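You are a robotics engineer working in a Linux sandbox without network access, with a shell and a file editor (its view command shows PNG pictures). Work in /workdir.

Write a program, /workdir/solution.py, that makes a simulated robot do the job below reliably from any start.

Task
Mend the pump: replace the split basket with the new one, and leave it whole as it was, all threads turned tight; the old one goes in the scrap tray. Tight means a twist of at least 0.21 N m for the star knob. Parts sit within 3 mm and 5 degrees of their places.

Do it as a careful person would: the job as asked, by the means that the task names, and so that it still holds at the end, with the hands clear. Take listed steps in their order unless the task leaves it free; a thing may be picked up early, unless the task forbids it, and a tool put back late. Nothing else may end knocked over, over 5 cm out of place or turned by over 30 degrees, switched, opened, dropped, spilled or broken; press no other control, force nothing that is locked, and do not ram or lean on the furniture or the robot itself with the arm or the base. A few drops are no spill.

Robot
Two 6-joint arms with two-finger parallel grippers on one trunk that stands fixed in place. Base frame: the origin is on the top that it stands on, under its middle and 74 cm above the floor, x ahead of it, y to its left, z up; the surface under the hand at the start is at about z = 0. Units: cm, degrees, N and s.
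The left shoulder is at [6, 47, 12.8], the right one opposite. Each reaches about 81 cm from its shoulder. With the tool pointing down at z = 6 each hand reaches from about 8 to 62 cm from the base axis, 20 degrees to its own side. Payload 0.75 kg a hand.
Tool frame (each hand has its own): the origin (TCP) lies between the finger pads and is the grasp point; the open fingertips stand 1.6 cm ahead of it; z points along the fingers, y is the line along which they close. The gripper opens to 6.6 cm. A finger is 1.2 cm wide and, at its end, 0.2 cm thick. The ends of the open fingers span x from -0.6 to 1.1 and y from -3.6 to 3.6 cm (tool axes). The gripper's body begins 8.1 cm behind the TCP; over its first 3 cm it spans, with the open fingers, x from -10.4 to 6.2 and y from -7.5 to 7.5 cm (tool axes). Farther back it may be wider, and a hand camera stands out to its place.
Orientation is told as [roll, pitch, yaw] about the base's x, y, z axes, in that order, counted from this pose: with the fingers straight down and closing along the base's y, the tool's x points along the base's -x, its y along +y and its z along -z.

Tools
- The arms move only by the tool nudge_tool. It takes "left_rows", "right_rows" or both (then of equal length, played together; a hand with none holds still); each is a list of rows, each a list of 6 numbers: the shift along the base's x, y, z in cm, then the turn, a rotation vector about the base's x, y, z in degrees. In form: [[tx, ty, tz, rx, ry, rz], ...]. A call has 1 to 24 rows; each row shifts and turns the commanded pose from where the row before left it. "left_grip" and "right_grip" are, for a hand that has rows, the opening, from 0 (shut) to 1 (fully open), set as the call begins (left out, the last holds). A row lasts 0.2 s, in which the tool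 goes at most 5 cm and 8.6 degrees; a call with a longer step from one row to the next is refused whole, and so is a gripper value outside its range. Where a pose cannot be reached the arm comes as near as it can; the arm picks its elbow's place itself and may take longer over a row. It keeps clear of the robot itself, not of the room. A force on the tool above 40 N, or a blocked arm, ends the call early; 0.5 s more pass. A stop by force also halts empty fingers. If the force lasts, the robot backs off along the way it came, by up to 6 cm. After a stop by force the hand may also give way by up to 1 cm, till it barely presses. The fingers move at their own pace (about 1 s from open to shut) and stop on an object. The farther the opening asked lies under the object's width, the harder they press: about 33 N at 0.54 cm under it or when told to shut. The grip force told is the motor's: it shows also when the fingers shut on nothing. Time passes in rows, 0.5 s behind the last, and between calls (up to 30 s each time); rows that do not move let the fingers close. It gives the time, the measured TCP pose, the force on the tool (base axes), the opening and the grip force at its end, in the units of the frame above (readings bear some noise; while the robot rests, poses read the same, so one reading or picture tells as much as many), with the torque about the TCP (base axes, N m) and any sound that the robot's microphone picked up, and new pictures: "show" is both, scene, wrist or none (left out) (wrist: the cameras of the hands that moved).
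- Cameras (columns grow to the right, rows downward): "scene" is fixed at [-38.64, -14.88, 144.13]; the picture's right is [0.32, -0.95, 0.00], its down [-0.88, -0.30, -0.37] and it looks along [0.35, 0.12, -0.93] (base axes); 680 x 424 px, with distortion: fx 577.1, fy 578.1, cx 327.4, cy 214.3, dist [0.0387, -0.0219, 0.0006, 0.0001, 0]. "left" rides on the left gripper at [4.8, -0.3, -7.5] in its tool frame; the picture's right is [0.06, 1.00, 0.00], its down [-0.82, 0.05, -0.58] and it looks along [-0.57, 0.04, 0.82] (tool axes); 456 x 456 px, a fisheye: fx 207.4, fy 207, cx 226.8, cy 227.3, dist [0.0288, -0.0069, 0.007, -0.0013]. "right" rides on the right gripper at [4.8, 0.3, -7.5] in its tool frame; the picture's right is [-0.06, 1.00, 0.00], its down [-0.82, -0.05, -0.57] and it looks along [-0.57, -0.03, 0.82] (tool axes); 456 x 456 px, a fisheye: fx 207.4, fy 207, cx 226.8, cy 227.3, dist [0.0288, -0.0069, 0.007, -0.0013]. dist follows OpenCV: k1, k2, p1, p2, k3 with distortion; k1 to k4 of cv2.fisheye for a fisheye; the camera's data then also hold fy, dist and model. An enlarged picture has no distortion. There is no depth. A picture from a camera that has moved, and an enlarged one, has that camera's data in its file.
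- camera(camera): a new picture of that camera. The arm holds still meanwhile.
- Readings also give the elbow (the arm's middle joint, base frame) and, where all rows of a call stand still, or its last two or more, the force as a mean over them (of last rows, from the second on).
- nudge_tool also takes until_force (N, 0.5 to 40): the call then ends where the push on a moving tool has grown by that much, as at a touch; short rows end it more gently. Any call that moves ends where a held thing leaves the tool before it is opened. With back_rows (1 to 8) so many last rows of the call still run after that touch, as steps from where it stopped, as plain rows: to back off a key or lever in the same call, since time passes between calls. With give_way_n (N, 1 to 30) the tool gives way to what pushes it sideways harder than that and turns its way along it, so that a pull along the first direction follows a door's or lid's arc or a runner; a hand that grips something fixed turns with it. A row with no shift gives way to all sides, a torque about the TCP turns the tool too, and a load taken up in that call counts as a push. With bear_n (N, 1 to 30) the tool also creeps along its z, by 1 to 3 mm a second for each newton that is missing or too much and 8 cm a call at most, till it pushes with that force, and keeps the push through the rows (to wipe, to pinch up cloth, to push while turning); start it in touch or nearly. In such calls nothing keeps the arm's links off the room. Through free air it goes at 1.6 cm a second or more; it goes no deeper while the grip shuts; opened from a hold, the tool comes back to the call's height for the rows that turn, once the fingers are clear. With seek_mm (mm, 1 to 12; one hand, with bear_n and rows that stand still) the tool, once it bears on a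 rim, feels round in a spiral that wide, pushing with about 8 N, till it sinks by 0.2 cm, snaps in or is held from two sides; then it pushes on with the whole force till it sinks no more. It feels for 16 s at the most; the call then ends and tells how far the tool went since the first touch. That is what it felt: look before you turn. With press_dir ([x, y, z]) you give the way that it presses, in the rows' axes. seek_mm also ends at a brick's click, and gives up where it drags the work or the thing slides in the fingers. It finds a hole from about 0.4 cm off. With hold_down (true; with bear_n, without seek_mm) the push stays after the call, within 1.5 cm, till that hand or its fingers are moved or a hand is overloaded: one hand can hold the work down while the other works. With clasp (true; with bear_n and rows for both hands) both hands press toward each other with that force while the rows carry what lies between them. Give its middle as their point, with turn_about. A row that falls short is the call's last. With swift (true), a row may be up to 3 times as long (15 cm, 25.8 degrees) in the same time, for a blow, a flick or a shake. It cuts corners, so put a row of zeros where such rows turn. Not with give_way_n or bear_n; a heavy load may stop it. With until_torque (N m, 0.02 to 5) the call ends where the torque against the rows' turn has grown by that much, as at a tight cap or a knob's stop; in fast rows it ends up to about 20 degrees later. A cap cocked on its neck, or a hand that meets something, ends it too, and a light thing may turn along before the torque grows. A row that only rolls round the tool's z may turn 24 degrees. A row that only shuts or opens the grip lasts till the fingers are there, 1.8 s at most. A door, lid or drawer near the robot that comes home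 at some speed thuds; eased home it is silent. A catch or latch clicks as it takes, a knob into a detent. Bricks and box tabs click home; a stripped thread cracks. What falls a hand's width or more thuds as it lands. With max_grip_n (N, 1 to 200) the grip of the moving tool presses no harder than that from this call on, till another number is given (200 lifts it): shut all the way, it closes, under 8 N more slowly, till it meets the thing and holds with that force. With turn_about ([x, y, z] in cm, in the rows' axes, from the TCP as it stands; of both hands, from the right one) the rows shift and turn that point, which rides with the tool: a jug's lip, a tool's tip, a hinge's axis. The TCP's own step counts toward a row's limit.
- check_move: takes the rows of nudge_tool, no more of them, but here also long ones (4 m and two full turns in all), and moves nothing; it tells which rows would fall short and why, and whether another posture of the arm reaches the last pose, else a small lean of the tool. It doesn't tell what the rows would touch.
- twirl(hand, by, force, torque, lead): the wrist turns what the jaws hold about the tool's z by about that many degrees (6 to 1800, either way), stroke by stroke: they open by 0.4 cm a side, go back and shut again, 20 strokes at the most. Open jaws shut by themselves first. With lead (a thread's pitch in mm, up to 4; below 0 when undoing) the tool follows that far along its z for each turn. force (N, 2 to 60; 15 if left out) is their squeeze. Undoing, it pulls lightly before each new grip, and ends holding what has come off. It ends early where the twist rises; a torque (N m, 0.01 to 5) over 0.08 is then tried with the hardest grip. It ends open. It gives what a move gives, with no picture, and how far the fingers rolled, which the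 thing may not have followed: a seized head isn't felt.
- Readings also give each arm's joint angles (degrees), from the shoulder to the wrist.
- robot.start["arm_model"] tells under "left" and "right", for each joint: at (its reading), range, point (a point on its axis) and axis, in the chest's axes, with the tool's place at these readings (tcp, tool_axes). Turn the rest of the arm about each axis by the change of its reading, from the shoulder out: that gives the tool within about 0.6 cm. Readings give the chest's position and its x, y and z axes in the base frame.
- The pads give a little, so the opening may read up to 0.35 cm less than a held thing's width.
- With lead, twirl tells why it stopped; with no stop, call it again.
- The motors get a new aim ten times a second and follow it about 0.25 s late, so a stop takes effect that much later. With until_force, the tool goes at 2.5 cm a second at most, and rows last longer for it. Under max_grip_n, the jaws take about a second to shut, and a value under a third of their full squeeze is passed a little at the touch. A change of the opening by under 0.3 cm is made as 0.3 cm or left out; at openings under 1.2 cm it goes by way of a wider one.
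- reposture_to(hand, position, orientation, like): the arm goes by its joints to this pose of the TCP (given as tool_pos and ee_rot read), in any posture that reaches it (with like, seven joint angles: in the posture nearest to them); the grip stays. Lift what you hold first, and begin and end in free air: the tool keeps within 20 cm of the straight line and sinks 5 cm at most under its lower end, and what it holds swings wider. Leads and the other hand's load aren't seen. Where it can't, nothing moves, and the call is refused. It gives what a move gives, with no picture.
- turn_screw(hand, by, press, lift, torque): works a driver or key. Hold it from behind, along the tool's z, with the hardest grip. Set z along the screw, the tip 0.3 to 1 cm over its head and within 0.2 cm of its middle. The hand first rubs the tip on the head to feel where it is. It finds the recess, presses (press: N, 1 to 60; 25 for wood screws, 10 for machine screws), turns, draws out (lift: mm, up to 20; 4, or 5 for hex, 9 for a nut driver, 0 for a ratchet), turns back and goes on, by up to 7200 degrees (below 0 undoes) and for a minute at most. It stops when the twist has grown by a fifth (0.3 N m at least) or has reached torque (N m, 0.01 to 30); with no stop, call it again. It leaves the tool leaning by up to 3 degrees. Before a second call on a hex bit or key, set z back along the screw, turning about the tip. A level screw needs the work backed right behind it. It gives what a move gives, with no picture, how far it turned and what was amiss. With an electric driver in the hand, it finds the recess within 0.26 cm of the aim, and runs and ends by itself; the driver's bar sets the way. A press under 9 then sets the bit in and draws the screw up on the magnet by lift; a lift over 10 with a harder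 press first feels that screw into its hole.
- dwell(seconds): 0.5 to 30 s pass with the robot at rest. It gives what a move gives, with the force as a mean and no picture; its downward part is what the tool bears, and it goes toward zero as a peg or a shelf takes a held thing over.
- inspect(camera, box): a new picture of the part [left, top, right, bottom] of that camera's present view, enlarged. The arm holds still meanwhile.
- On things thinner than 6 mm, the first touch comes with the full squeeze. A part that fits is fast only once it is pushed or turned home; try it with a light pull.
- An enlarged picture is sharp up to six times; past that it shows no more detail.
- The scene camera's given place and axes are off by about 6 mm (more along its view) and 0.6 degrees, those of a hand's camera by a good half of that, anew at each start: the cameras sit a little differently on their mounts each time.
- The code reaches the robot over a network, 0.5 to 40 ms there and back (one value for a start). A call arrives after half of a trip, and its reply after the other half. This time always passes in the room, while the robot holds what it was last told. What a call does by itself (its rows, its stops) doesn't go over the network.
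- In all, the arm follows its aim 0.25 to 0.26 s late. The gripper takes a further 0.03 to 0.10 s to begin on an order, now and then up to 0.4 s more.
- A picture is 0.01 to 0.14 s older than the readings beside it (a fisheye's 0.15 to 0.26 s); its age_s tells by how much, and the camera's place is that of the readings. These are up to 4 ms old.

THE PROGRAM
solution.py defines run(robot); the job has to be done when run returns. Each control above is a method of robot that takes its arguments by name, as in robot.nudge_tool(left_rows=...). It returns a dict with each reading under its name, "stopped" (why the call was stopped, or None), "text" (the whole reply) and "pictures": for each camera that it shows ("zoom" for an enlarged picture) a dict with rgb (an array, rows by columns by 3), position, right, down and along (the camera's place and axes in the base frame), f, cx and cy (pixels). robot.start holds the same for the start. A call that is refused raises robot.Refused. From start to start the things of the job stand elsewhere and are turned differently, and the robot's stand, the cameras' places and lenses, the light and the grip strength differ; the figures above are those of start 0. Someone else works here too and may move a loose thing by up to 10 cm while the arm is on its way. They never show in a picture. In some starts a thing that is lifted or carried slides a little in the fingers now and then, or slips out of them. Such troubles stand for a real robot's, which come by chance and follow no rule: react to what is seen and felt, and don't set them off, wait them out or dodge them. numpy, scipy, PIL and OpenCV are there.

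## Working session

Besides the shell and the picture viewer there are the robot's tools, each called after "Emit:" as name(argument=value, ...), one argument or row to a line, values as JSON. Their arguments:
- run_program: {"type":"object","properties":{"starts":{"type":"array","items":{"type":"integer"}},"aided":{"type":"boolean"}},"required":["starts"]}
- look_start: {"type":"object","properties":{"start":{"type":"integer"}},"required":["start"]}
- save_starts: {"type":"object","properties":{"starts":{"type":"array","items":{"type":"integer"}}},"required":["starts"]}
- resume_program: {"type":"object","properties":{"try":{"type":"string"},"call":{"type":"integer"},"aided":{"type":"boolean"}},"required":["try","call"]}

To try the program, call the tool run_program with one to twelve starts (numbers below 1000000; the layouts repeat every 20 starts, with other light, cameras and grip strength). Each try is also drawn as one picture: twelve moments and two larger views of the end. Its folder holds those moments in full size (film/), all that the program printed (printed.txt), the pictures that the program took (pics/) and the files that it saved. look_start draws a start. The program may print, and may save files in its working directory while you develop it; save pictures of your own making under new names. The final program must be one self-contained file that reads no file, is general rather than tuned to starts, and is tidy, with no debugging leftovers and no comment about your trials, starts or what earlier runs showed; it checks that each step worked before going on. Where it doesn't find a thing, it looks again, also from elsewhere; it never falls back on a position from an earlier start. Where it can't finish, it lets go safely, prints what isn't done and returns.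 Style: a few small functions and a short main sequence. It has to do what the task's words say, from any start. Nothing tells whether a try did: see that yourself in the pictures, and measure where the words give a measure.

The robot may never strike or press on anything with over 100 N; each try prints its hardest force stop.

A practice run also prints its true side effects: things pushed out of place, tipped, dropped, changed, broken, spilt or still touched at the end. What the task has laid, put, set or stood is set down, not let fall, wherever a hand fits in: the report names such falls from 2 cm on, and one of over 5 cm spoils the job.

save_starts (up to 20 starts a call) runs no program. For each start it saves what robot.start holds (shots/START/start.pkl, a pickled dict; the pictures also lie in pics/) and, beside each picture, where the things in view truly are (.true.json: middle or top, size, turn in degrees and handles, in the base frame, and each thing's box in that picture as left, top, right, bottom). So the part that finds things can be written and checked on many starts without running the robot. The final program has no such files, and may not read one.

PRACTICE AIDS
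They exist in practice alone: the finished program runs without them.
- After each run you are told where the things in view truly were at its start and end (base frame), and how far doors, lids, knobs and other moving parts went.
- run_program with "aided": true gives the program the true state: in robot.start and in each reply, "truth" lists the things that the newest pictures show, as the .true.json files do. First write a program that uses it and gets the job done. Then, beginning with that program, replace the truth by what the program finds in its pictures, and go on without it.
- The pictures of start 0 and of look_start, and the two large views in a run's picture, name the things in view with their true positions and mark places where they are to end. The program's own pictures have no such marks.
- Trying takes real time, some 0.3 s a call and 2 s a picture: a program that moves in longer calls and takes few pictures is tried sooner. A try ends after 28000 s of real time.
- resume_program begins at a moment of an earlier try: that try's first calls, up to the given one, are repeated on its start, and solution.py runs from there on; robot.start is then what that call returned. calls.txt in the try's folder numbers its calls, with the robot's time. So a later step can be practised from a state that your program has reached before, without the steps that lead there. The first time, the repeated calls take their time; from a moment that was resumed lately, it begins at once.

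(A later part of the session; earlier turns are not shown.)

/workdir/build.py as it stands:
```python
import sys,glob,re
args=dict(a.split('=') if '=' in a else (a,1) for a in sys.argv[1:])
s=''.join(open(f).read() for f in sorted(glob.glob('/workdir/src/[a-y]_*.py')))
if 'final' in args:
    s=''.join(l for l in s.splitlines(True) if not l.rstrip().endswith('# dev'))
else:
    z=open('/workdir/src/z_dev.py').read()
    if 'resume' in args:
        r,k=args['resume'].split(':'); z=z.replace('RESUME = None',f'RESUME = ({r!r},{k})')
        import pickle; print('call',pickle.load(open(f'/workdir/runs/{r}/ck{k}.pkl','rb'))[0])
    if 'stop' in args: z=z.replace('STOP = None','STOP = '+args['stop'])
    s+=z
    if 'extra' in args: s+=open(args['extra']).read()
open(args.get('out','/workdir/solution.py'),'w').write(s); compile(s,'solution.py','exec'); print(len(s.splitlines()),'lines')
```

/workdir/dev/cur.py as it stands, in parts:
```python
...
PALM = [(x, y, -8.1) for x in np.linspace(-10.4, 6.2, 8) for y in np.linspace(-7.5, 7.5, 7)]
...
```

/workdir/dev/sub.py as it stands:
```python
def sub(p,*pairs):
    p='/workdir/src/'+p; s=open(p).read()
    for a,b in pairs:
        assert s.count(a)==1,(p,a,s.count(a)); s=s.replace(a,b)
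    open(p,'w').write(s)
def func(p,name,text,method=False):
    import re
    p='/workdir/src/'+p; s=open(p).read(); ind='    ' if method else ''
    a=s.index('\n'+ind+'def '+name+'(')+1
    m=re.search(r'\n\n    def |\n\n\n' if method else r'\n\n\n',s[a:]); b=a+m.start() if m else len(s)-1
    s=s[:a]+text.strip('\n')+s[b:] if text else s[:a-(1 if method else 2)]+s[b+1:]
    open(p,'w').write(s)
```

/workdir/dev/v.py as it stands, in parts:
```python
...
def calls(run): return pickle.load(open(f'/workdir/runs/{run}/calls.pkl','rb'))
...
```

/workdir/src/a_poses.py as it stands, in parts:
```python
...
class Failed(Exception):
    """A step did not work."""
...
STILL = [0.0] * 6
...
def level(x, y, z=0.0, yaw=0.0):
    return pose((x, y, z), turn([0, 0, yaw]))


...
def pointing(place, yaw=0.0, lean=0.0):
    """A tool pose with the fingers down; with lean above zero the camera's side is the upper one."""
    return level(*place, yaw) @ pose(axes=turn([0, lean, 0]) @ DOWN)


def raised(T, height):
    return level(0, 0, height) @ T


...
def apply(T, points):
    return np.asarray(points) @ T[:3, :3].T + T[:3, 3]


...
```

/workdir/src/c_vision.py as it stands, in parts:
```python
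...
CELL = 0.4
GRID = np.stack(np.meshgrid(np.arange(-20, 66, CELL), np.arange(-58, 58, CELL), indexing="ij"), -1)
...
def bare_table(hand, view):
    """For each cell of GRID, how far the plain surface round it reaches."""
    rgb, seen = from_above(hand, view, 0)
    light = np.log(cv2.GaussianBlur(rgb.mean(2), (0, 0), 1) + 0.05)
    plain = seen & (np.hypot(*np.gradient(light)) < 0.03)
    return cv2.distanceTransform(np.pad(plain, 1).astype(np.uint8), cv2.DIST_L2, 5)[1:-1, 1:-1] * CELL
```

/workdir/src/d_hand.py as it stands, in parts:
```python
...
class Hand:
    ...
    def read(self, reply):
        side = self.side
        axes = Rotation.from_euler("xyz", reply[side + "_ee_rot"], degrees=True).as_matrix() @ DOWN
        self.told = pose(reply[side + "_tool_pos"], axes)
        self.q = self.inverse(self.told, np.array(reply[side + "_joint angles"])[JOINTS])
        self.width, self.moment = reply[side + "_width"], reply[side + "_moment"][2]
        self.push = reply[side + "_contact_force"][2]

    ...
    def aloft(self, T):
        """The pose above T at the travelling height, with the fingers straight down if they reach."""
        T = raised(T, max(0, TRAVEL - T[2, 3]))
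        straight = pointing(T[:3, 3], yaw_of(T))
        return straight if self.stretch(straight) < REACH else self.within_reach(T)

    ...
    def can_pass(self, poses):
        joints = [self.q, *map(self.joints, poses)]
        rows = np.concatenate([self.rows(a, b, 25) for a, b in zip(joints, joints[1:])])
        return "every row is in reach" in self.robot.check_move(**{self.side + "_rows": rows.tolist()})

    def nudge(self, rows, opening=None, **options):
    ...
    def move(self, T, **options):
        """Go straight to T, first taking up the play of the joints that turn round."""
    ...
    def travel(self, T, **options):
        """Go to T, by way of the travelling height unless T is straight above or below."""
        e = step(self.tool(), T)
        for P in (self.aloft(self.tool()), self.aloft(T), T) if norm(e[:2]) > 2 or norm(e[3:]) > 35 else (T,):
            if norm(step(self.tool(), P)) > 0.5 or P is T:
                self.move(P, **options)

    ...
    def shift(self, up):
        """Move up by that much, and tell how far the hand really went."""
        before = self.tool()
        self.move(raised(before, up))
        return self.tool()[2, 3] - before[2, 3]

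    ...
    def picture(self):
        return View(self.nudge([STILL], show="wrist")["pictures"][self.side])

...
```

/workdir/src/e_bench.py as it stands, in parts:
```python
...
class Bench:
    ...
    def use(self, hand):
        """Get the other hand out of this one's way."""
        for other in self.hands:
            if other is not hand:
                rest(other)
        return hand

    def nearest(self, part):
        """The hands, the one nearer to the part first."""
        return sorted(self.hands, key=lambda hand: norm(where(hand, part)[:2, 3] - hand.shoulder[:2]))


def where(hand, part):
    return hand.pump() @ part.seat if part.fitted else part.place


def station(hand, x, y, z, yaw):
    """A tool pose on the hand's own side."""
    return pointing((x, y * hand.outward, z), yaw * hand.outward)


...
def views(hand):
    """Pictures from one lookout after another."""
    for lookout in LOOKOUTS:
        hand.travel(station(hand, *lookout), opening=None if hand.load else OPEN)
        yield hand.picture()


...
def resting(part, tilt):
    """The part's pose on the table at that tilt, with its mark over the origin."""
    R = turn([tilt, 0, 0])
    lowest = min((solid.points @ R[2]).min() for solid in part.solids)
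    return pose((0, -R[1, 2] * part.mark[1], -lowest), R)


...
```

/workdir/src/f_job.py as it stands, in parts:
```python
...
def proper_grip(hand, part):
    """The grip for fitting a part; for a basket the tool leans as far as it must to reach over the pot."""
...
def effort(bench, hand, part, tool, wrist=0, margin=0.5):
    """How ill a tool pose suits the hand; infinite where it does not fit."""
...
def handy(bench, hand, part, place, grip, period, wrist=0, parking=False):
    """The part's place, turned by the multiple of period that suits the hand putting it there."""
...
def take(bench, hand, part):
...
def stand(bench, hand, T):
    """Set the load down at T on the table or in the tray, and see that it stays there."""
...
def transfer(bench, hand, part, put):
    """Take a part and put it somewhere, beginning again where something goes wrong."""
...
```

```bash
cd /workdir && cat > /tmp/e7.py <<'EOF'
exec(open('/workdir/dev/sub.py').read())
func('e_bench.py','free_place','''
def bare_maps(hand):
    """The hand's map of the bare table, filled in from one lookout after another."""
    if hand.load:
        yield hand.bare
    for seen, view in enumerate(views(hand)):
        hand.bare = np.maximum(hand.bare, bare_table(hand, view))
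        if seen:
            yield hand.bare


def free_place(bench, hand, part):
    """A pose on the bare table, clear of all else, at which the hand can leave a part as upright as may be."""
    grip = hand.grip if hand.load else proper_grip(hand, part)
    T = max((resting(part, tilt) for tilt in part.tilts), key=lambda T: min(apply(T @ inv(grip), PALM)[:, 2].min(), 0.8))
    radius = max(norm(apply(T, solid.points)[:, :2], axis=1).max() for solid in part.solids)
    off = norm(GRID - station(hand, 16, 21, 0, 0)[:2, 3], axis=2)
    near = off < 24
    cells = GRID[near]
    room = bench.room(hand, np.c_[cells, np.ones(len(cells))], part)
    for bare in bare_maps(hand):
        spare = np.minimum(bare[near], room - 2) - radius
        score = np.where(spare > 1, np.minimum(spare, 7) - 0.15 * off[near], -np.inf)
        while np.isfinite(score.max()):
            cell = cells[score.argmax()]
            with suppress(Failed):
                return handy(bench, hand, part, level(*cell) @ T, grip, 30, parking=True)
            score[norm(cells - cell, axis=1) < 4] = -np.inf
    raise Failed(f"there is no room for the {part.name}")
''')
EOF
python3 /tmp/e7.py; cat > dev/x_top.py <<'EOF'

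_steps0 = _steps
def _steps(bench):
    S = list(_steps0(bench))
    yield from S[:6]
    rng = np.random.default_rng(int(abs(bench.hands[0].seat[0, 3]) * 1e5))
    def trial(k):
        part = bench.lid if k == 0 else bench.knobs[k % 2]
        hand = bench.use(bench.nearest(part)[0])
        home = part.place
        take(bench, hand, part)
        for _ in range(300):
            a, d = rng.uniform(0, 6.28), rng.uniform(5, 11); xy = home[:2, 3] + d * np.array([np.cos(a), np.sin(a)])
            if k == 0:
                P = level(*xy, 0, rng.uniform(0, 360)); tool = P @ inv(hand.grip)
                if bench.room(hand, np.array([[*xy, 1]]), part)[0] > 8.5 and hand.bare[tuple(((xy - GRID[0, 0]) / CELL).astype(int))] > 6 and effort(bench, hand, part, tool) < np.inf and (effort(bench, hand, part, tool) > 40 or _ > 200): break
            else:
                tool = pointing((*xy, 4.3), rng.uniform(0, 360), -45)
                if bench.room(hand, np.array([[*xy, 1]]), part)[0] > 3.5 and hand.bare[tuple(((xy - GRID[0, 0]) / CELL).astype(int))] > 3 and effort(bench, hand, part, tool, 0, 1) < np.inf and hand.can_pass([hand.aloft(tool), tool]): break
        hand.travel(raised(tool, 4)); hand.move(tool); hand.load = None; hand.nudge([STILL], opening=6); hand.shift(6); hand.picture()
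        part.place = home
        t = min((t for t in D['truth'] if t['name'] in ('star knob', 'strainer lid')), key=lambda t: norm(t['centre'][:2] - xy)); t0 = D['t']
        transfer(bench, hand, part, install if k == 0 else lambda bench, hand: stand(bench, hand, free_place(bench, hand, part)))
        print('topple', k, t['centre'], t['tilt'], t['yaw'], 'took %.0f' % (D['t'] - t0))
    for k in range(5):
        yield 'topple', lambda k=k: trial(k)
EOF
python3 build.py extra=dev/x_top.py
```

```text
1235 lines
```

Emit:
run_program(
  starts=[60,61,62,64,66,70],
  aided=true,
)

```text
start 60: the program ran to its end; ended at 966 s after 776 calls; force stops 8, the hardest at 54 N; side effects: none; picture: runs/030_start60/film.png
truly, at the start (base frame, cm): new basket middle [4.8, 16.5, 4.0], turned -175.0 degrees; strainer lid middle [16.0, -1.0, 14.4], turned -90.0 degrees; star knob middle [16.0, 5.8, 15.1], turned -90.0 degrees; star knob middle [16.0, -7.8, 15.1], turned -90.0 degrees; poolpump scrap top [10.4, -25.5, 0.4], turned -95.0 degrees; pool pump middle [26.4, -1.0, 7.3], turned -90.0 degrees; pool pump leaflet middle [39.7, 31.5, 13.3], turned -88.0 degrees; scrap tray middle [10.4, -25.5, 1.4], turned -95.0 degrees
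truly, at the end (base frame, cm): strainer lid middle [16.1, -1.0, 14.4], turned 90.0 degrees; star knob middle [17.4, 22.2, 1.8], turned 0.0 degrees; star knob middle [30.5, -20.8, 1.5], turned -91.0 degrees; split basket middle [10.5, -25.6, 4.4], turned -76.0 degrees; poolpump scrap top [10.4, -25.5, 0.4], turned -95.0 degrees; pool pump leaflet middle [42.2, 32.3, 13.3], turned -83.0 degrees; scrap tray middle [10.4, -25.5, 1.4], turned -95.0 degrees; garden sliding door middle [41.7, 76.3, 39.4], slid to 125.0 (shut 0.0, open 125.0)
truly, parts that move: garden sliding door slides from 0 (shut) to 1250 (open) mm: 1250 at the start, 1250 to 1250 on the way, 1250 at the end
topple 0 [50.2, -18.2, 2.6] 0 83.0 took 53
topple 1 [30.9, -35.3, 1.3] 73 -22.0 took 105
topple 2 [16.2, 17.5, 1.8] 180 75.0 took 100
Trouble: the right hand was stopped: stopped in row 7 (right hand): the force on the tool passed its limit at 46 N (the readings are from after the stop); the commanded pose is now the measured one.
Trouble: the right hand was stopped: stopped in row 2 (right hand): the force on the tool passed its limit at 40 N (the readings are from after the stop); the commanded pose is now the measured one.
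Trouble: the right hand was stopped: stopped in row 7 (right hand): the force on the tool passed its limit at 44 N (the readings are from after the stop); the commanded pose is now the measured one.
Trouble: the right hand was stopped: stopped in row 7 (right hand): the force on the tool passed its limit at 51 N (the readings are from after the stop); the commanded pose is now the measured one.
Trouble: the right hand was stopped: stopped in row 7 (right hand): the force on the tool passed its limit at 52 N (the readings are from after the stop); the commanded pose is now the measured one.
Trouble: the right hand was stopped: stopped in row 7 (right hand): the force on the tool passed its limit at 43 N (the readings are from after the stop); the commanded pose is now the measured one.
Trouble: the right hand was stopped: stopped in row 7 (right hand): the force on the tool passed its limit at 54 N (the readings are from after the stop); the commanded pose is now the measured one.
Trouble: the right hand was stopped: stopped in row 7 (right hand): the force on the tool passed its limit at 42 N (the readings are from after the stop); the commanded pose is now the measured one.
Stopped: the right star knob could not be moved. Not done: topple, topple.
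t 966 cpu 61 calls 776 pics 98

start 61: the program ran to its end; ended at 1121 s after 875 calls; force stops 0; side effects: none; picture: runs/030_start61/film.png
truly, at the start (base frame, cm): new basket middle [15.8, 19.9, 4.0], turned -2.0 degrees; strainer lid middle [16.0, -1.0, 14.4], turned -90.0 degrees; star knob middle [16.0, 5.8, 15.1], turned -90.0 degrees; star knob middle [16.0, -7.8, 15.1], turned -90.0 degrees; poolpump scrap top [21.5, -28.3, 0.4], turned -115.0 degrees; pool pump middle [26.4, -1.0, 7.3], turned -90.0 degrees; scrap tray middle [21.5, -28.3, 1.4], turned -115.0 degrees; pool pump leaflet middle [45.2, 32.8, 13.3], turned -91.0 degrees
truly, at the end (base frame, cm): strainer lid middle [16.0, -1.0, 14.4], turned -90.0 degrees; star knob middle [2.3, 22.8, 1.8], turned 59.0 degrees; star knob middle [5.2, -20.2, 1.8], turned 149.0 degrees; split basket middle [21.4, -28.2, 4.4], turned -75.0 degrees; poolpump scrap top [21.6, -28.3, 0.4], turned -115.0 degrees; scrap tray middle [21.6, -28.3, 1.4], turned -115.0 degrees; pool pump leaflet middle [52.4, 33.4, 13.3], turned -86.0 degrees; garden sliding door middle [41.7, 76.3, 39.4], slid to 125.0 (shut 0.0, open 125.0)
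truly, parts that move: garden sliding door slides from 0 (shut) to 1250 (open) mm: 1250 at the start, 1250 to 1250 on the way, 1250 at the end
topple 0 [-4.9, -15.6, 2.6] 0 -76.0 took 42
topple 1 [28.2, -18.6, 1.5] 90 160.0 took 108
topple 2 [5.2, 25.7, 1.8] 180 108.0 took 108
Trouble: the fingers did not close on the right star knob.
topple 3 [3.3, -15.3, 1.8] 180 -17.0 took 123
topple 4 [-6.5, 26.5, 1.8] 180 96.0 took 109
The pump is mended.
t 1122 cpu 78 calls 875 pics 118

start 62: the program ran to its end; ended at 1094 s after 878 calls; force stops 0; side effects: none; picture: runs/030_start62/film.png
truly, at the start (base frame, cm): new basket middle [17.7, 25.3, 4.0], turned -154.0 degrees; strainer lid middle [16.0, 4.0, 14.4], turned -90.0 degrees; star knob middle [16.0, 10.8, 15.1], turned -90.0 degrees; star knob middle [16.0, -2.8, 15.1], turned -90.0 degrees; poolpump scrap top [21.4, -23.8, 0.4], turned -71.0 degrees; pool pump middle [26.4, 4.0, 7.3], turned -90.0 degrees; pool pump leaflet middle [46.3, 37.1, 13.3], turned -97.0 degrees; scrap tray middle [21.4, -23.8, 1.4], turned -71.0 degrees
truly, at the end (base frame, cm): strainer lid middle [16.1, 4.0, 14.4], turned -90.0 degrees; star knob middle [4.3, 20.7, 1.8], turned 150.0 degrees; star knob middle [2.7, -24.4, 1.8], turned -121.0 degrees; split basket middle [21.3, -23.8, 4.4], turned -107.0 degrees; poolpump scrap top [21.4, -23.8, 0.4], turned -71.0 degrees; pool pump leaflet middle [46.3, 37.1, 13.3], turned -97.0 degrees; scrap tray middle [21.4, -23.8, 1.4], turned -71.0 degrees; pool pump middle [26.4, 4.1, 7.3], turned -90.0 degrees
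topple 0 [1.8, 17.2, 2.6] 0 -140.0 took 39
topple 1 [-1.0, -20.8, 1.3] 73 110.0 took 118
topple 2 [23.2, 31.0, 1.8] 180 108.0 took 106
topple 3 [-4.1, -19.9, 1.5] 90 -146.0 took 84
topple 4 [-0.9, 23.5, 1.5] 90 61.0 took 76
The pump is mended.
t 1094 cpu 72 calls 878 pics 109

start 64: the program ran to its end; ended at 588 s after 482 calls; force stops 0; side effects: none; picture: runs/030_start64/film.png
truly, at the start (base frame, cm): new basket middle [29.7, 30.4, 4.0], turned 27.0 degrees; strainer lid middle [26.0, 4.0, 14.4], turned -90.0 degrees; star knob middle [26.0, 10.8, 15.1], turned -90.0 degrees; star knob middle [26.0, -2.8, 15.1], turned -90.0 degrees; poolpump scrap top [39.5, -26.5, 0.4], turned -94.0 degrees; pool pump middle [36.4, 4.0, 7.3], turned -90.0 degrees; scrap tray middle [39.5, -26.5, 1.4], turned -94.0 degrees; pool pump leaflet middle [52.2, 38.8, 13.3], turned -75.0 degrees
truly, at the end (base frame, cm): strainer lid middle [26.1, 3.9, 14.4], turned 90.0 degrees; star knob middle [16.7, 30.5, 1.8], turned 30.0 degrees; star knob middle [13.0, -12.5, 1.5], turned -66.0 degrees; split basket middle [39.8, -26.3, 4.4], turned -120.0 degrees; poolpump scrap top [39.5, -26.5, 0.4], turned -94.0 degrees; pool pump leaflet middle [52.2, 38.8, 13.3], turned -75.0 degrees; scrap tray middle [39.5, -26.5, 1.4], turned -94.0 degrees
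topple 0 [0.0, 15.6, 2.6] 0 68.0 took 44
Trouble: the right hand cannot get at the right star knob's place.
Trouble: the right hand cannot get at the right star knob's place.
Trouble: the right hand cannot get at the right star knob's place.
Trouble: the right hand cannot get at the right star knob's place.
Trouble: the right hand cannot get at the right star knob's place.
Trouble: the right hand cannot get at the right star knob's place.
Trouble: the right hand cannot get at the right star knob's place.
Trouble: the right hand cannot get at the right star knob's place.
Trouble: the right hand cannot get at the right star knob's place.
Stopped: the right star knob could not be moved. Not done: topple, topple, topple, topple.
t 588 cpu 38 calls 482 pics 57

start 66: the program ran to its end; ended at 425 s after 363 calls; force stops 0; side effects: none; picture: runs/030_start66/film.png
truly, at the start (base frame, cm): new basket middle [5.0, 11.5, 4.0], turned 180.0 degrees; strainer lid middle [21.0, -1.0, 14.4], turned -90.0 degrees; star knob middle [21.0, 5.8, 15.1], turned -90.0 degrees; star knob middle [21.0, -7.8, 15.1], turned -90.0 degrees; poolpump scrap top [25.5, -24.5, 0.4], turned -93.0 degrees; pool pump middle [31.4, -1.0, 7.3], turned -90.0 degrees; scrap tray middle [25.5, -24.5, 1.4], turned -93.0 degrees; pool pump leaflet middle [42.7, 33.3, 13.3], turned -93.0 degrees
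truly, at the end (base frame, cm): new basket middle [5.0, 11.5, 4.0], turned 180.0 degrees; strainer lid middle [20.0, -0.9, 16.3], turned -90.0 degrees; star knob middle [16.4, 21.5, 1.8], turned 30.0 degrees; star knob middle [9.3, -27.7, 1.8], turned -31.0 degrees; split basket middle [21.0, -1.0, 10.7], turned -90.0 degrees; poolpump scrap top [25.5, -24.5, 0.4], turned -93.0 degrees; pool pump leaflet middle [42.7, 33.3, 13.3], turned -93.0 degrees; scrap tray middle [25.5, -24.5, 1.4], turned -93.0 degrees; garden sliding door middle [46.7, 76.3, 39.4], slid to 125.0 (shut 0.0, open 125.0)
truly, parts that move: garden sliding door slides from 0 (shut) to 1250 (open) mm: 1250 at the start, 1250 to 1250 on the way, 1250 at the end
Trouble: the lid slipped out of the fingers.
Trouble: the right hand cannot get at the lid's place.
Trouble: the right hand cannot get at the lid's place.
Trouble: the right hand cannot get at the lid's place.
Trouble: the right hand cannot get at the lid's place.
Trouble: the right hand cannot get at the lid's place.
Trouble: the right hand cannot get at the lid's place.
Trouble: the right hand cannot get at the lid's place.
Trouble: the right hand cannot get at the lid's place.
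Stopped: the lid could not be moved. Not done: take off the lid, scrap the split basket, fit the new basket, topple, topple, topple, topple, topple.
t 425 cpu 17 calls 363 pics 30

start 70: the program ran to its end; ended at 1026 s after 818 calls; force stops 0; side effects: none; picture: runs/030_start70/film.png
truly, at the start (base frame, cm): new basket middle [20.4, 20.5, 4.0], turned 70.0 degrees; strainer lid middle [26.0, 4.0, 14.4], turned -90.0 degrees; star knob middle [26.0, 10.8, 15.1], turned -90.0 degrees; star knob middle [26.0, -2.8, 15.1], turned -90.0 degrees; poolpump scrap top [15.1, -17.1, 0.4], turned -92.0 degrees; pool pump middle [36.4, 4.0, 7.3], turned -90.0 degrees; scrap tray middle [15.1, -17.1, 1.4], turned -92.0 degrees
truly, at the end (base frame, cm): strainer lid middle [26.0, 4.0, 14.4], turned 90.0 degrees; star knob middle [4.1, 12.0, 1.5], turned 75.0 degrees; star knob middle [33.6, -21.9, 1.8], turned -61.0 degrees; split basket middle [15.4, -17.2, 4.4], turned -91.0 degrees; poolpump scrap top [15.1, -17.1, 0.4], turned -92.0 degrees; pool pump leaflet middle [56.1, 39.1, 13.3], turned -81.0 degrees; scrap tray middle [15.1, -17.1, 1.4], turned -92.0 degrees; pool pump middle [36.4, 4.0, 7.3], turned -90.0 degrees
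topple 0 [-2.6, 14.9, 2.6] 0 52.0 took 74
topple 1 [29.8, -29.5, 1.8] 180 23.0 took 109
topple 2 [33.8, 33.2, 1.3] 73 161.0 took 76
topple 3 [38.4, -13.8, 1.8] 180 -63.0 took 106
Trouble: the left hand cannot get at the left star knob's place.
Trouble: the left hand cannot get at the left star knob's place.
Trouble: the left hand cannot get at the left star knob's place.
Trouble: the left hand cannot get at the left star knob's place.
Trouble: the left hand cannot get at the left star knob's place.
Trouble: the left hand cannot get at the left star knob's place.
Trouble: the left hand cannot get at the left star knob's place.
Trouble: the left hand cannot get at the left star knob's place.
Trouble: the left hand cannot get at the left star knob's place.
Stopped: the left star knob could not be moved. Not done: topple.
t 1026 cpu 84 calls 818 pics 105
```

```bash
cd /workdir && cat > /tmp/t4.py <<'EOF'
import pickle,numpy as np
for run in ('030_start60','030_start61'):
    C=pickle.load(open(f'/workdir/runs/{run}/calls.pkl','rb')); last=None; k=0
    for i,(n,kw,r) in enumerate(C):
        for t in r.get('truth') or []:
            if 'leaflet' in t['name']:
                if last is not None and np.abs(np.array(t['centre'])-last).max()>0.15 and k<8:
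                    k+=1; print(run,i+1,r['time_s'],last,t['centre'],t['yaw'],'L',r['left_tool_pos'],r['left_ee_rot'],r['left_contact_force'],'R',r['right_tool_pos'])
                last=np.array(t['centre'])
EOF
python3 /tmp/t4.py; grep -B8 -A3 -m2 '!! stopped stopped in row . (right hand): the force' runs/030_start60/log.txt | cut -c1-190; grep -A8 -m1 slipped runs/030_start66/log.txt | cut -c1-200;  grep -m3 "check:" runs/030_start66/log.txt | cut -c1-250; grep "easiest.*lid\|stand left\|stand right" runs/030_start60/log.txt | head
```

```text
030_start60 627 782.1 [39.7 31.5 13.3] [41.1, 31.9, 13.3] -85.0 L [20.03, 17.6, 4.2] [-1.5, 36.7, -2.0] [-1.2, -1.7, 6.3] R [24.73, -38.01, 32.38]
030_start60 628 782.8 [41.1 31.9 13.3] [42.1, 32.2, 13.3] -83.0 L [20.03, 17.78, 1.85] [-1.9, 36.8, -2.1] [0.4, -1.7, 3.5] R [24.73, -38.01, 32.39]
030_start61 609 767.4 [45.2 32.8 13.3] [48.5, 33.1, 13.3] -89.0 L [30.42, 23.99, 9.21] [-1.8, 40.6, 29.0] [1.2, -1.1, 5.2] R [25.28, -38.32, 31.51]
030_start61 611 769.3 [48.5 33.1 13.3] [50.8, 33.2, 13.3] -87.0 L [30.32, 23.71, 4.85] [-0.8, 40.8, 30.2] [1.6, 0.0, 4.8] R [25.28, -38.32, 31.51]
030_start61 612 770.0 [50.8 33.2 13.3] [52.1, 33.3, 13.3] -86.0 L [30.28, 23.52, 2.63] [-1.2, 41.0, 29.4] [0.1, -1.0, 5.5] R [25.28, -38.32, 31.51]
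 723 904.9        TRUE star knob [30.5, -20.8, 1.5] foot 0.0 yaw -82.0 tilt 89
 724 906.3     let_go ->  
 724 906.3        TRUE star knob [30.5, -20.8, 1.5] foot 0.0 yaw -91.0 tilt 90
 725 907.2     shift -> 4.47 
 726 907.9     locate right star knob pic96 1 [0.8] (29.31 -22.26 1.15 y180 t90.0) tilt 90
 726 907.9   take right right star knob
 726 907.9     approach right right star knob
 727 907.9       easiest -> (29.31 -22.26 1.15 y180 t90.0) (2.36 0.00 2.48 y-90 t53.0) tool (29.31 -18.87 1.71 y90 t37.0) q [ 60.  33.  91. -18.  86. -19.]
 730 915.2       !! stopped stopped in row 7 (right hand): the force on the tool passed its limit at 46 N (the readings are from after the stop); the commanded pose is now the measured one
 730 915.2       FAILED approach the right hand was stopped: stopped in row 7 (right hand): the force on the tool passed its limit at 46 N (the readings are from after the stop); the command
 730 915.2     FAILED take the right hand was stopped: stopped in row 7 (right hand): the force on the tool passed its limit at 46 N (the readings are from after the stop); the commanded pos
 732 917.7   take right right star knob
 732 917.7     approach right right star knob
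 733 917.7       easiest -> (29.31 -22.26 1.15 y180 t90.0) (2.36 0.00 2.48 y-90 t53.0) tool (29.31 -18.87 1.71 y90 t37.0) q [ 60.  33.  91. -18.  86. -19.]
 737 921.8       locate right star knob pic97 2 [0.76 0.67] (29.58 -22.45 1.17 y179 t90.0) tilt 90
 738 922.9     !! stopped stopped in row 2 (right hand): the force on the tool passed its limit at 40 N (the readings are from after the stop); the commanded pose is now the measured one
 738 922.9     FAILED settle the right hand was stopped: stopped in row 2 (right hand): the force on the tool passed its limit at 40 N (the readings are from after the stop); the commanded p
 738 922.9     FAILED take the right hand was stopped: stopped in row 2 (right hand): the force on the tool passed its limit at 40 N (the readings are from after the stop); the commanded pos
 740 925.6   take right right star knob
 340 403.7     FAILED take the lid slipped out of the fingers
 342 405.8   take right lid
 342 405.8     approach right lid
 343 405.8       easiest -> (20.43 -0.53 11.80 y1 t0.0) (0.00 0.00 5.35 y-0 t0.0) tool (20.43 -0.53 17.15 y1 t0.0) q [73. 27. 64. -2. 90. 74.]
 345 407.2       locate lid pic29 1 [0.35] False
 345 407.2       find lid
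 345 407.2         locate lid pic29 54 [0.74 0.69 0.64 0.59] (19.62 -2.21 0.01 y30 t0.0) tilt 0
 345 407.2          TRUE strainer lid [20.0, -0.9, 16.3] foot 11.8 yaw -90.0 tilt 20
 345 407.2       FAILED easiest the right hand cannot get at the lid's place
 173 230.1   stand left (18.80 22.40 0.00 y-90 t0.0)
 292 373.2   stand right (25.60 -35.60 0.00 y-0 t0.0)
 324 409.1   stand right (39.60 -23.60 0.00 y30 t0.0)
 352 441.1     stand right (9.61 -25.41 0.40 y90 t0.0)
 511 632.1   stand right (29.60 -18.43 0.78 y90 t73.0)
 536 665.9   stand right (28.00 -22.80 0.00 y180 t0.0)
 561 694.9   stand right (28.00 -22.80 0.00 y60 t0.0)
 609 761.8   stand left (16.80 17.70 1.52 y90 t90.0)
 634 788.3   stand left (18.40 18.00 0.00 y60 t0.0)
 660 819.8   stand left (17.20 22.00 0.00 y-90 t0.0)
```

View /workdir/runs/030_start60/film.png

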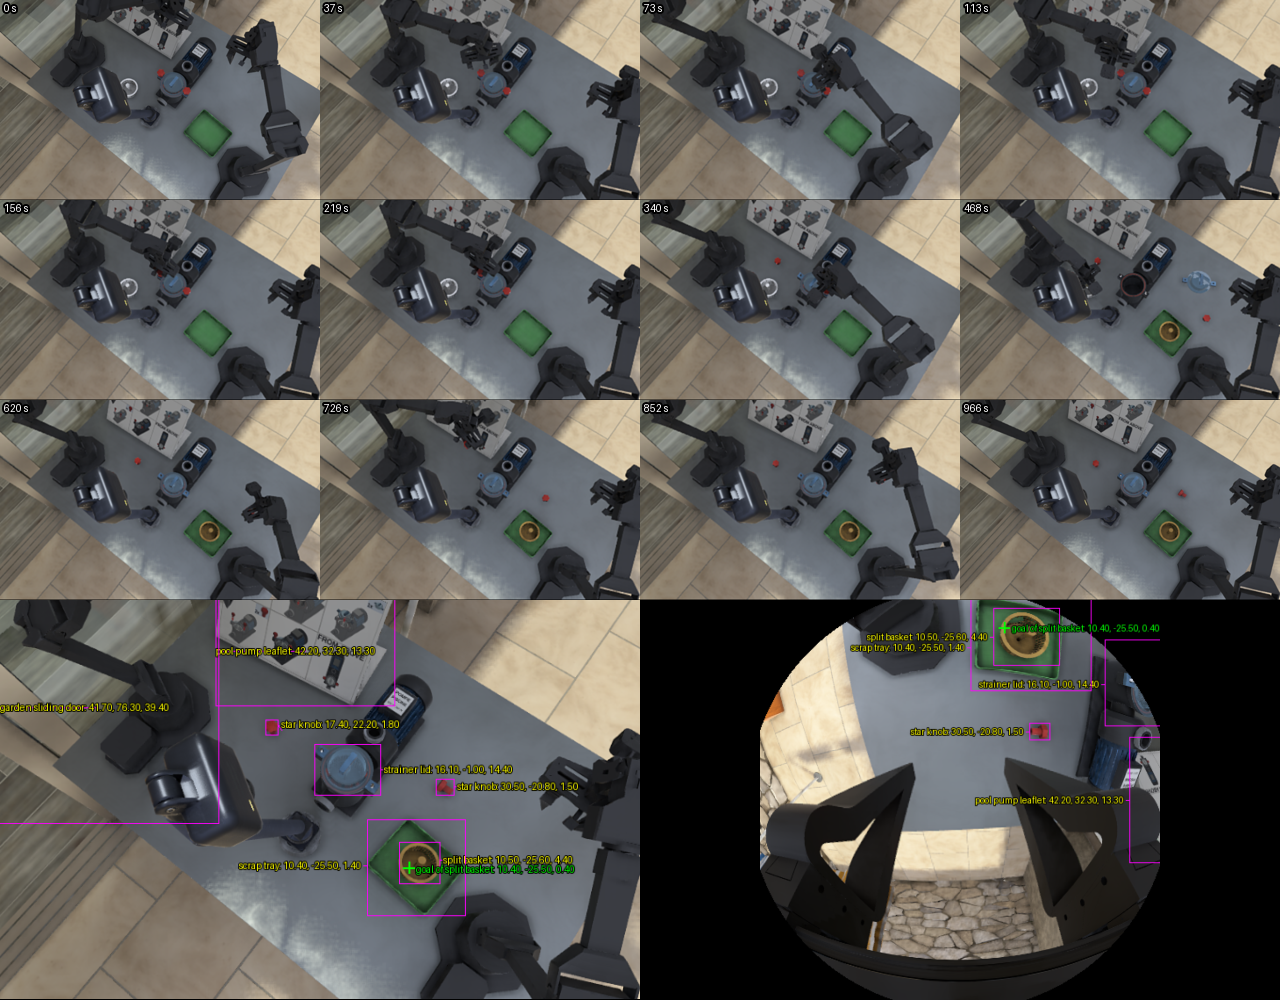

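```bash
cd /workdir; wc -l src/*.py; cat src/a_poses.py src/b_shapes.py
```

```text
   94 src/a_poses.py
  112 src/b_shapes.py
  140 src/c_vision.py
  207 src/d_hand.py
  221 src/e_bench.py
  328 src/f_job.py
  107 src/z_dev.py
 1209 total
"""Replace the strainer basket of a pool pump.

Each hand first calibrates itself on the pump by matching a model's outlines in its camera.
Knobs and lid are then taken off and parked, the baskets are swapped, and the pump is closed again.
Units are cm, degrees, N and N m; poses are 4 x 4 matrices.
"""
from contextlib import suppress
from dataclasses import dataclass
from itertools import chain, permutations, product

import cv2
import numpy as np
from numpy.linalg import inv, norm
from scipy.spatial import ConvexHull
from scipy.spatial.transform import Rotation


class Failed(Exception):
    """A step did not work."""


# ---------------------------------------------------------------- poses

DOWN = np.diag([-1.0, 1.0, -1.0])  # tool axes with the fingers straight down
STILL = [0.0] * 6


def turn(vector):
    return Rotation.from_rotvec(vector, degrees=True).as_matrix()


def turn_of(matrix):
    return Rotation.from_matrix(matrix).as_rotvec(degrees=True)


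def pose(place=(0, 0, 0), axes=np.eye(3)):
    T = np.eye(4)
    T[:3, :3], T[:3, 3] = axes, place
    return T


def level(x, y, z=0.0, yaw=0.0):
    return pose((x, y, z), turn([0, 0, yaw]))


def spun(T, yaw):
    """T turned about the vertical through its origin."""
    return pose(T[:3, 3], turn([0, 0, yaw]) @ T[:3, :3])


def pointing(place, yaw=0.0, lean=0.0):
    """A tool pose with the fingers down; with lean above zero the camera's side is the upper one."""
    return level(*place, yaw) @ pose(axes=turn([0, lean, 0]) @ DOWN)


def raised(T, height):
    return level(0, 0, height) @ T


def twist(six):
    return pose(six[:3], turn(six[3:]))


def gap(A, B):
    """Shift and turn from A to B in A's own axes."""
    D = inv(A) @ B
    return np.r_[D[:3, 3], turn_of(D[:3, :3])]


def step(A, B):
    """Shift and turn from A to B in the base's axes."""
    return np.r_[B[:3, 3] - A[:3, 3], turn_of(B[:3, :3] @ A[:3, :3].T)]


def apply(T, points):
    return np.asarray(points) @ T[:3, :3].T + T[:3, 3]


def wrap(angle, period=360):
    return (angle + period / 2) % period - period / 2


def yaw_of(T):
    return np.degrees(np.arctan2(-T[0, 1], T[1, 1]))


def tilt_of(T):
    return np.degrees(np.arccos(np.clip(T[2, 2], -1, 1)))


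def slopes(f, n, h=1e-3):
    """Jacobian at zero of a function of n numbers."""
    f0 = f(np.zeros(n))
    return np.array([(f(e) - f0) / h for e in np.eye(n) * h]).T


# ---------------------------------------------------------------- shapes

TABLE, DARK, GREY, WHITE, RED, GREEN, BLUE, TAN, HIDDEN = range(9)
COLOURS = {RED: (1, -0.5, -0.5), TAN: (1, 0, -1), GREEN: (-0.5, 1, -0.5), BLUE: (-1, 0, 1)}
PAIRS = {(BLUE, DARK): (0, 0, 1), (RED, TABLE): (0.5, -0.75, -0.75), (RED, BLUE): (0.5, -0.75, -0.75)}


def contrast(outer, inner):
    """Colour weights whose sum rises from a patch of one shade to one of another."""
    if HIDDEN in (outer, inner):
        return np.zeros(3)
    for shade, weights in COLOURS.items():
        if shade in (outer, inner):
            weights = PAIRS.get((shade, outer + inner - shade), weights)
            return np.array(weights) * (int(outer == shade) - int(inner == shade))
    light = {DARK: 0, TABLE: 1, GREY: 1, WHITE: 2}
    return np.ones(3) * np.sign(light[outer] - light[inner]) / 3


CONTRAST = np.array([[contrast(a, b) for b in range(9)] for a in range(9)])


class Solid:
    """A convex piece of a thing; only sharp ones have their outline matched."""

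    def __init__(self, shade, points, sharp=True):
        self.shade, self.points, self.sharp = shade, np.array(points, float), sharp
        hull = ConvexHull(self.points)
        self.facets = hull.equations
        self.planes = np.unique(hull.equations.round(6), axis=0)
        f, k = np.divmod(np.arange(3 * len(self.facets)), 3)
        self.sides = np.c_[f, hull.neighbors[f, k]]
        self.ends = np.c_[hull.simplices[f, (k + 1) % 3], hull.simplices[f, (k + 2) % 3]]

    def outline(self, eye, spacing):
        """Points on the outline as seen from eye, and the outline's direction there."""
        front = self.facets[:, :3] @ eye + self.facets[:, 3] > 0
        a, b = self.points[self.ends[front[self.sides[:, 0]] & ~front[self.sides[:, 1]]].T]
        counts = np.ceil(norm(b - a, axis=1) / spacing).astype(int)
        share = np.concatenate([(np.arange(n) + 0.5) / n for n in counts] + [[]])
        along = np.repeat(b - a, counts, axis=0)
        return np.repeat(a, counts, axis=0) + along * share[:, None], along

    def hit(self, eye, rays):
        slope = rays @ self.planes[:, :3].T + 1e-12
        t = -(self.planes[:, :3] @ eye + self.planes[:, 3]) / slope
        enter, leave = np.where(slope < 0, t, 0).max(1), np.where(slope > 0, t, np.inf).min(1)
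        return np.where(enter < leave, enter, np.inf)

    def distance(self, points):
        return (points @ self.planes[:, :3].T + self.planes[:, 3]).max(-1)


def box(shade, xs, ys, zs, sharp=True):
    return Solid(shade, list(product(xs, ys, zs)), sharp)


def drum(shade, radii, heights, at=(0, 0), axis="z", n=32, phase=0, sharp=True):
    a = np.arange(n) * 2 * np.pi / n + np.radians(phase)
    points = np.concatenate([np.c_[at[0] + r * np.cos(a), at[1] + r * np.sin(a), np.full(n, h)]
                             for r, h in zip(np.broadcast_to(radii, len(heights)), heights)])
    return Solid(shade, points if axis == "z" else points[:, [2, 0, 1]], sharp)


def shifted(solids, T):
    return [Solid(s.shade, apply(T, s.points), s.sharp) for s in solids]


def hidden(solids):
    return [Solid(HIDDEN, s.points) for s in solids]


def basket(shade):
    return [drum(shade, 4.48, (4.8, 5)), drum(GREY, 3.75, (4.8, 5.02)), drum(HIDDEN, (3.1, 3.8), (0, 4.8)),
            drum(shade, 0.85, (6.4, 8), n=16)]


def fingers(width):
    tip = [(x, y, z) for z, xs, ys in ((1.6, (-0.14, 0.86), (0, 0.14)), (-3, (-1.75, 1.8), (0.44, 2.13)))
           for x in xs for y in ys]
    root = [(x, y, z) for z, xs, ys in ((-1.7, (-1.3, 1.7), (0.2, 1.8)), (-2.5, (-1.7, 2.3), (0.2, 2.6)),
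                                        (-8, (-3.3, 2.6), (0.2, 4.2))) for x in xs for y in ys]
    return [Solid(shade, (np.array(points) + [0, width / 2, 0]) * [1, side, 1])
            for shade, points in ((DARK, tip), (HIDDEN, root)) for side in (1, -1)
            ] + [box(HIDDEN, (-10, 2), (-8, 8), (-11, -7.6))]


# The pump's origin is on the table under the strainer pot; its x points to the motor.
STUD_Y, STUD_TOP = 6.8, 14.45
PUMP = [box(DARK, (-4.95, 26.95), (-5.95, 5.95), (0, 1.1)),
        drum(DARK, 5.2, (1, 12)), drum(DARK, 5.8, (11.2, 12.5)), box(DARK, (-1.05, 1.05), (-7.95, 7.95), (10.5, 12.5)),
        drum(RED, 5.36, (12.4, 12.52), n=48), drum(DARK, 5.01, (12.4, 12.54), n=48),
        *[drum(WHITE, 0.3, (12.5, STUD_TOP), (0, y), n=12) for y in (STUD_Y, -STUD_Y)],
        drum(DARK, 1.9, (-8.8, -4), (0, 7.45), "x"), drum(GREY, 2.41, (-8.55, -7.2), (0, 7.45), "x", 12),
        drum(DARK, (4.4, 5.66, 5.66), (6.9, 8.2, 13.4), (0, 6.8), "x"),
        drum(DARK, 5, (4, 25), (0, 6.8), "x", sharp=False), drum(DARK, (5.3, 5.3, 4.35), (23.5, 28.65, 29.7), (0, 6.8), "x"),
        box(DARK, (16.5, 23.8), (-3, 3), (10, 13.95), False), box(WHITE, (17.38, 23.04), (-2.42, 2.42), (13.95, 13.96)),
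        drum(DARK, 1.9, (11, 14.55), (10.53, 0)), drum(GREY, 2.41, (12.95, 14.38), (10.53, 0), n=12)]
LID = [drum(BLUE, 5.8, (0.7, 1.47), n=48), drum(BLUE, 4.4, (0, 3.6), sharp=False),
       box(BLUE, (-2.6, 2.6), (-0.65, 0.65), (3.6, 5.2), False),
       *[box(BLUE, (-1.08, 1.08), (5.6 * side, 8 * side), (0.7, 1.47)) for side in (1, -1)],
       *[drum(DARK, 0.39, (1.45, 1.48), (0, y), n=16) for y in (STUD_Y, -STUD_Y)]]
KNOB = [drum(RED, 0.81, (0, 2.32), n=16), drum(RED, (1.45, 1.45, 1.25), (2.32, 3.4, 3.6), n=12),
        *[drum(RED, (0.59, 0.59, 0.39), (2.32, 3.4, 3.6), turn([0, 0, a])[:2, 0] * 1.08, n=10, phase=a)
          for a in range(0, 360, 60)]]
TRAY = [box(GREEN, (-8.45, 8.45), (-7.45, 7.45), (0, 2.8))]
ROBOT = [drum(DARK, (6, 5, 2), (0, 12, 30)), *[drum(DARK, (11.5, 11.5, 7), (0, 4, 18), (6, y)) for y in (47, -47)]]
PALM = [(x, y, -8.1) for x in np.linspace(-10.4, 6.2, 8) for y in np.linspace(-7.5, 7.5, 7)]
GRIPPER = [*PALM, *product((-4, 4), (-4, 4), (-12, -16, -20)),
           *[(x, side * (2.8 - z / 2), z) for x, side, z in product((-1, 1), (1, -1), (1, -1, -3, -5, -7))]]
```

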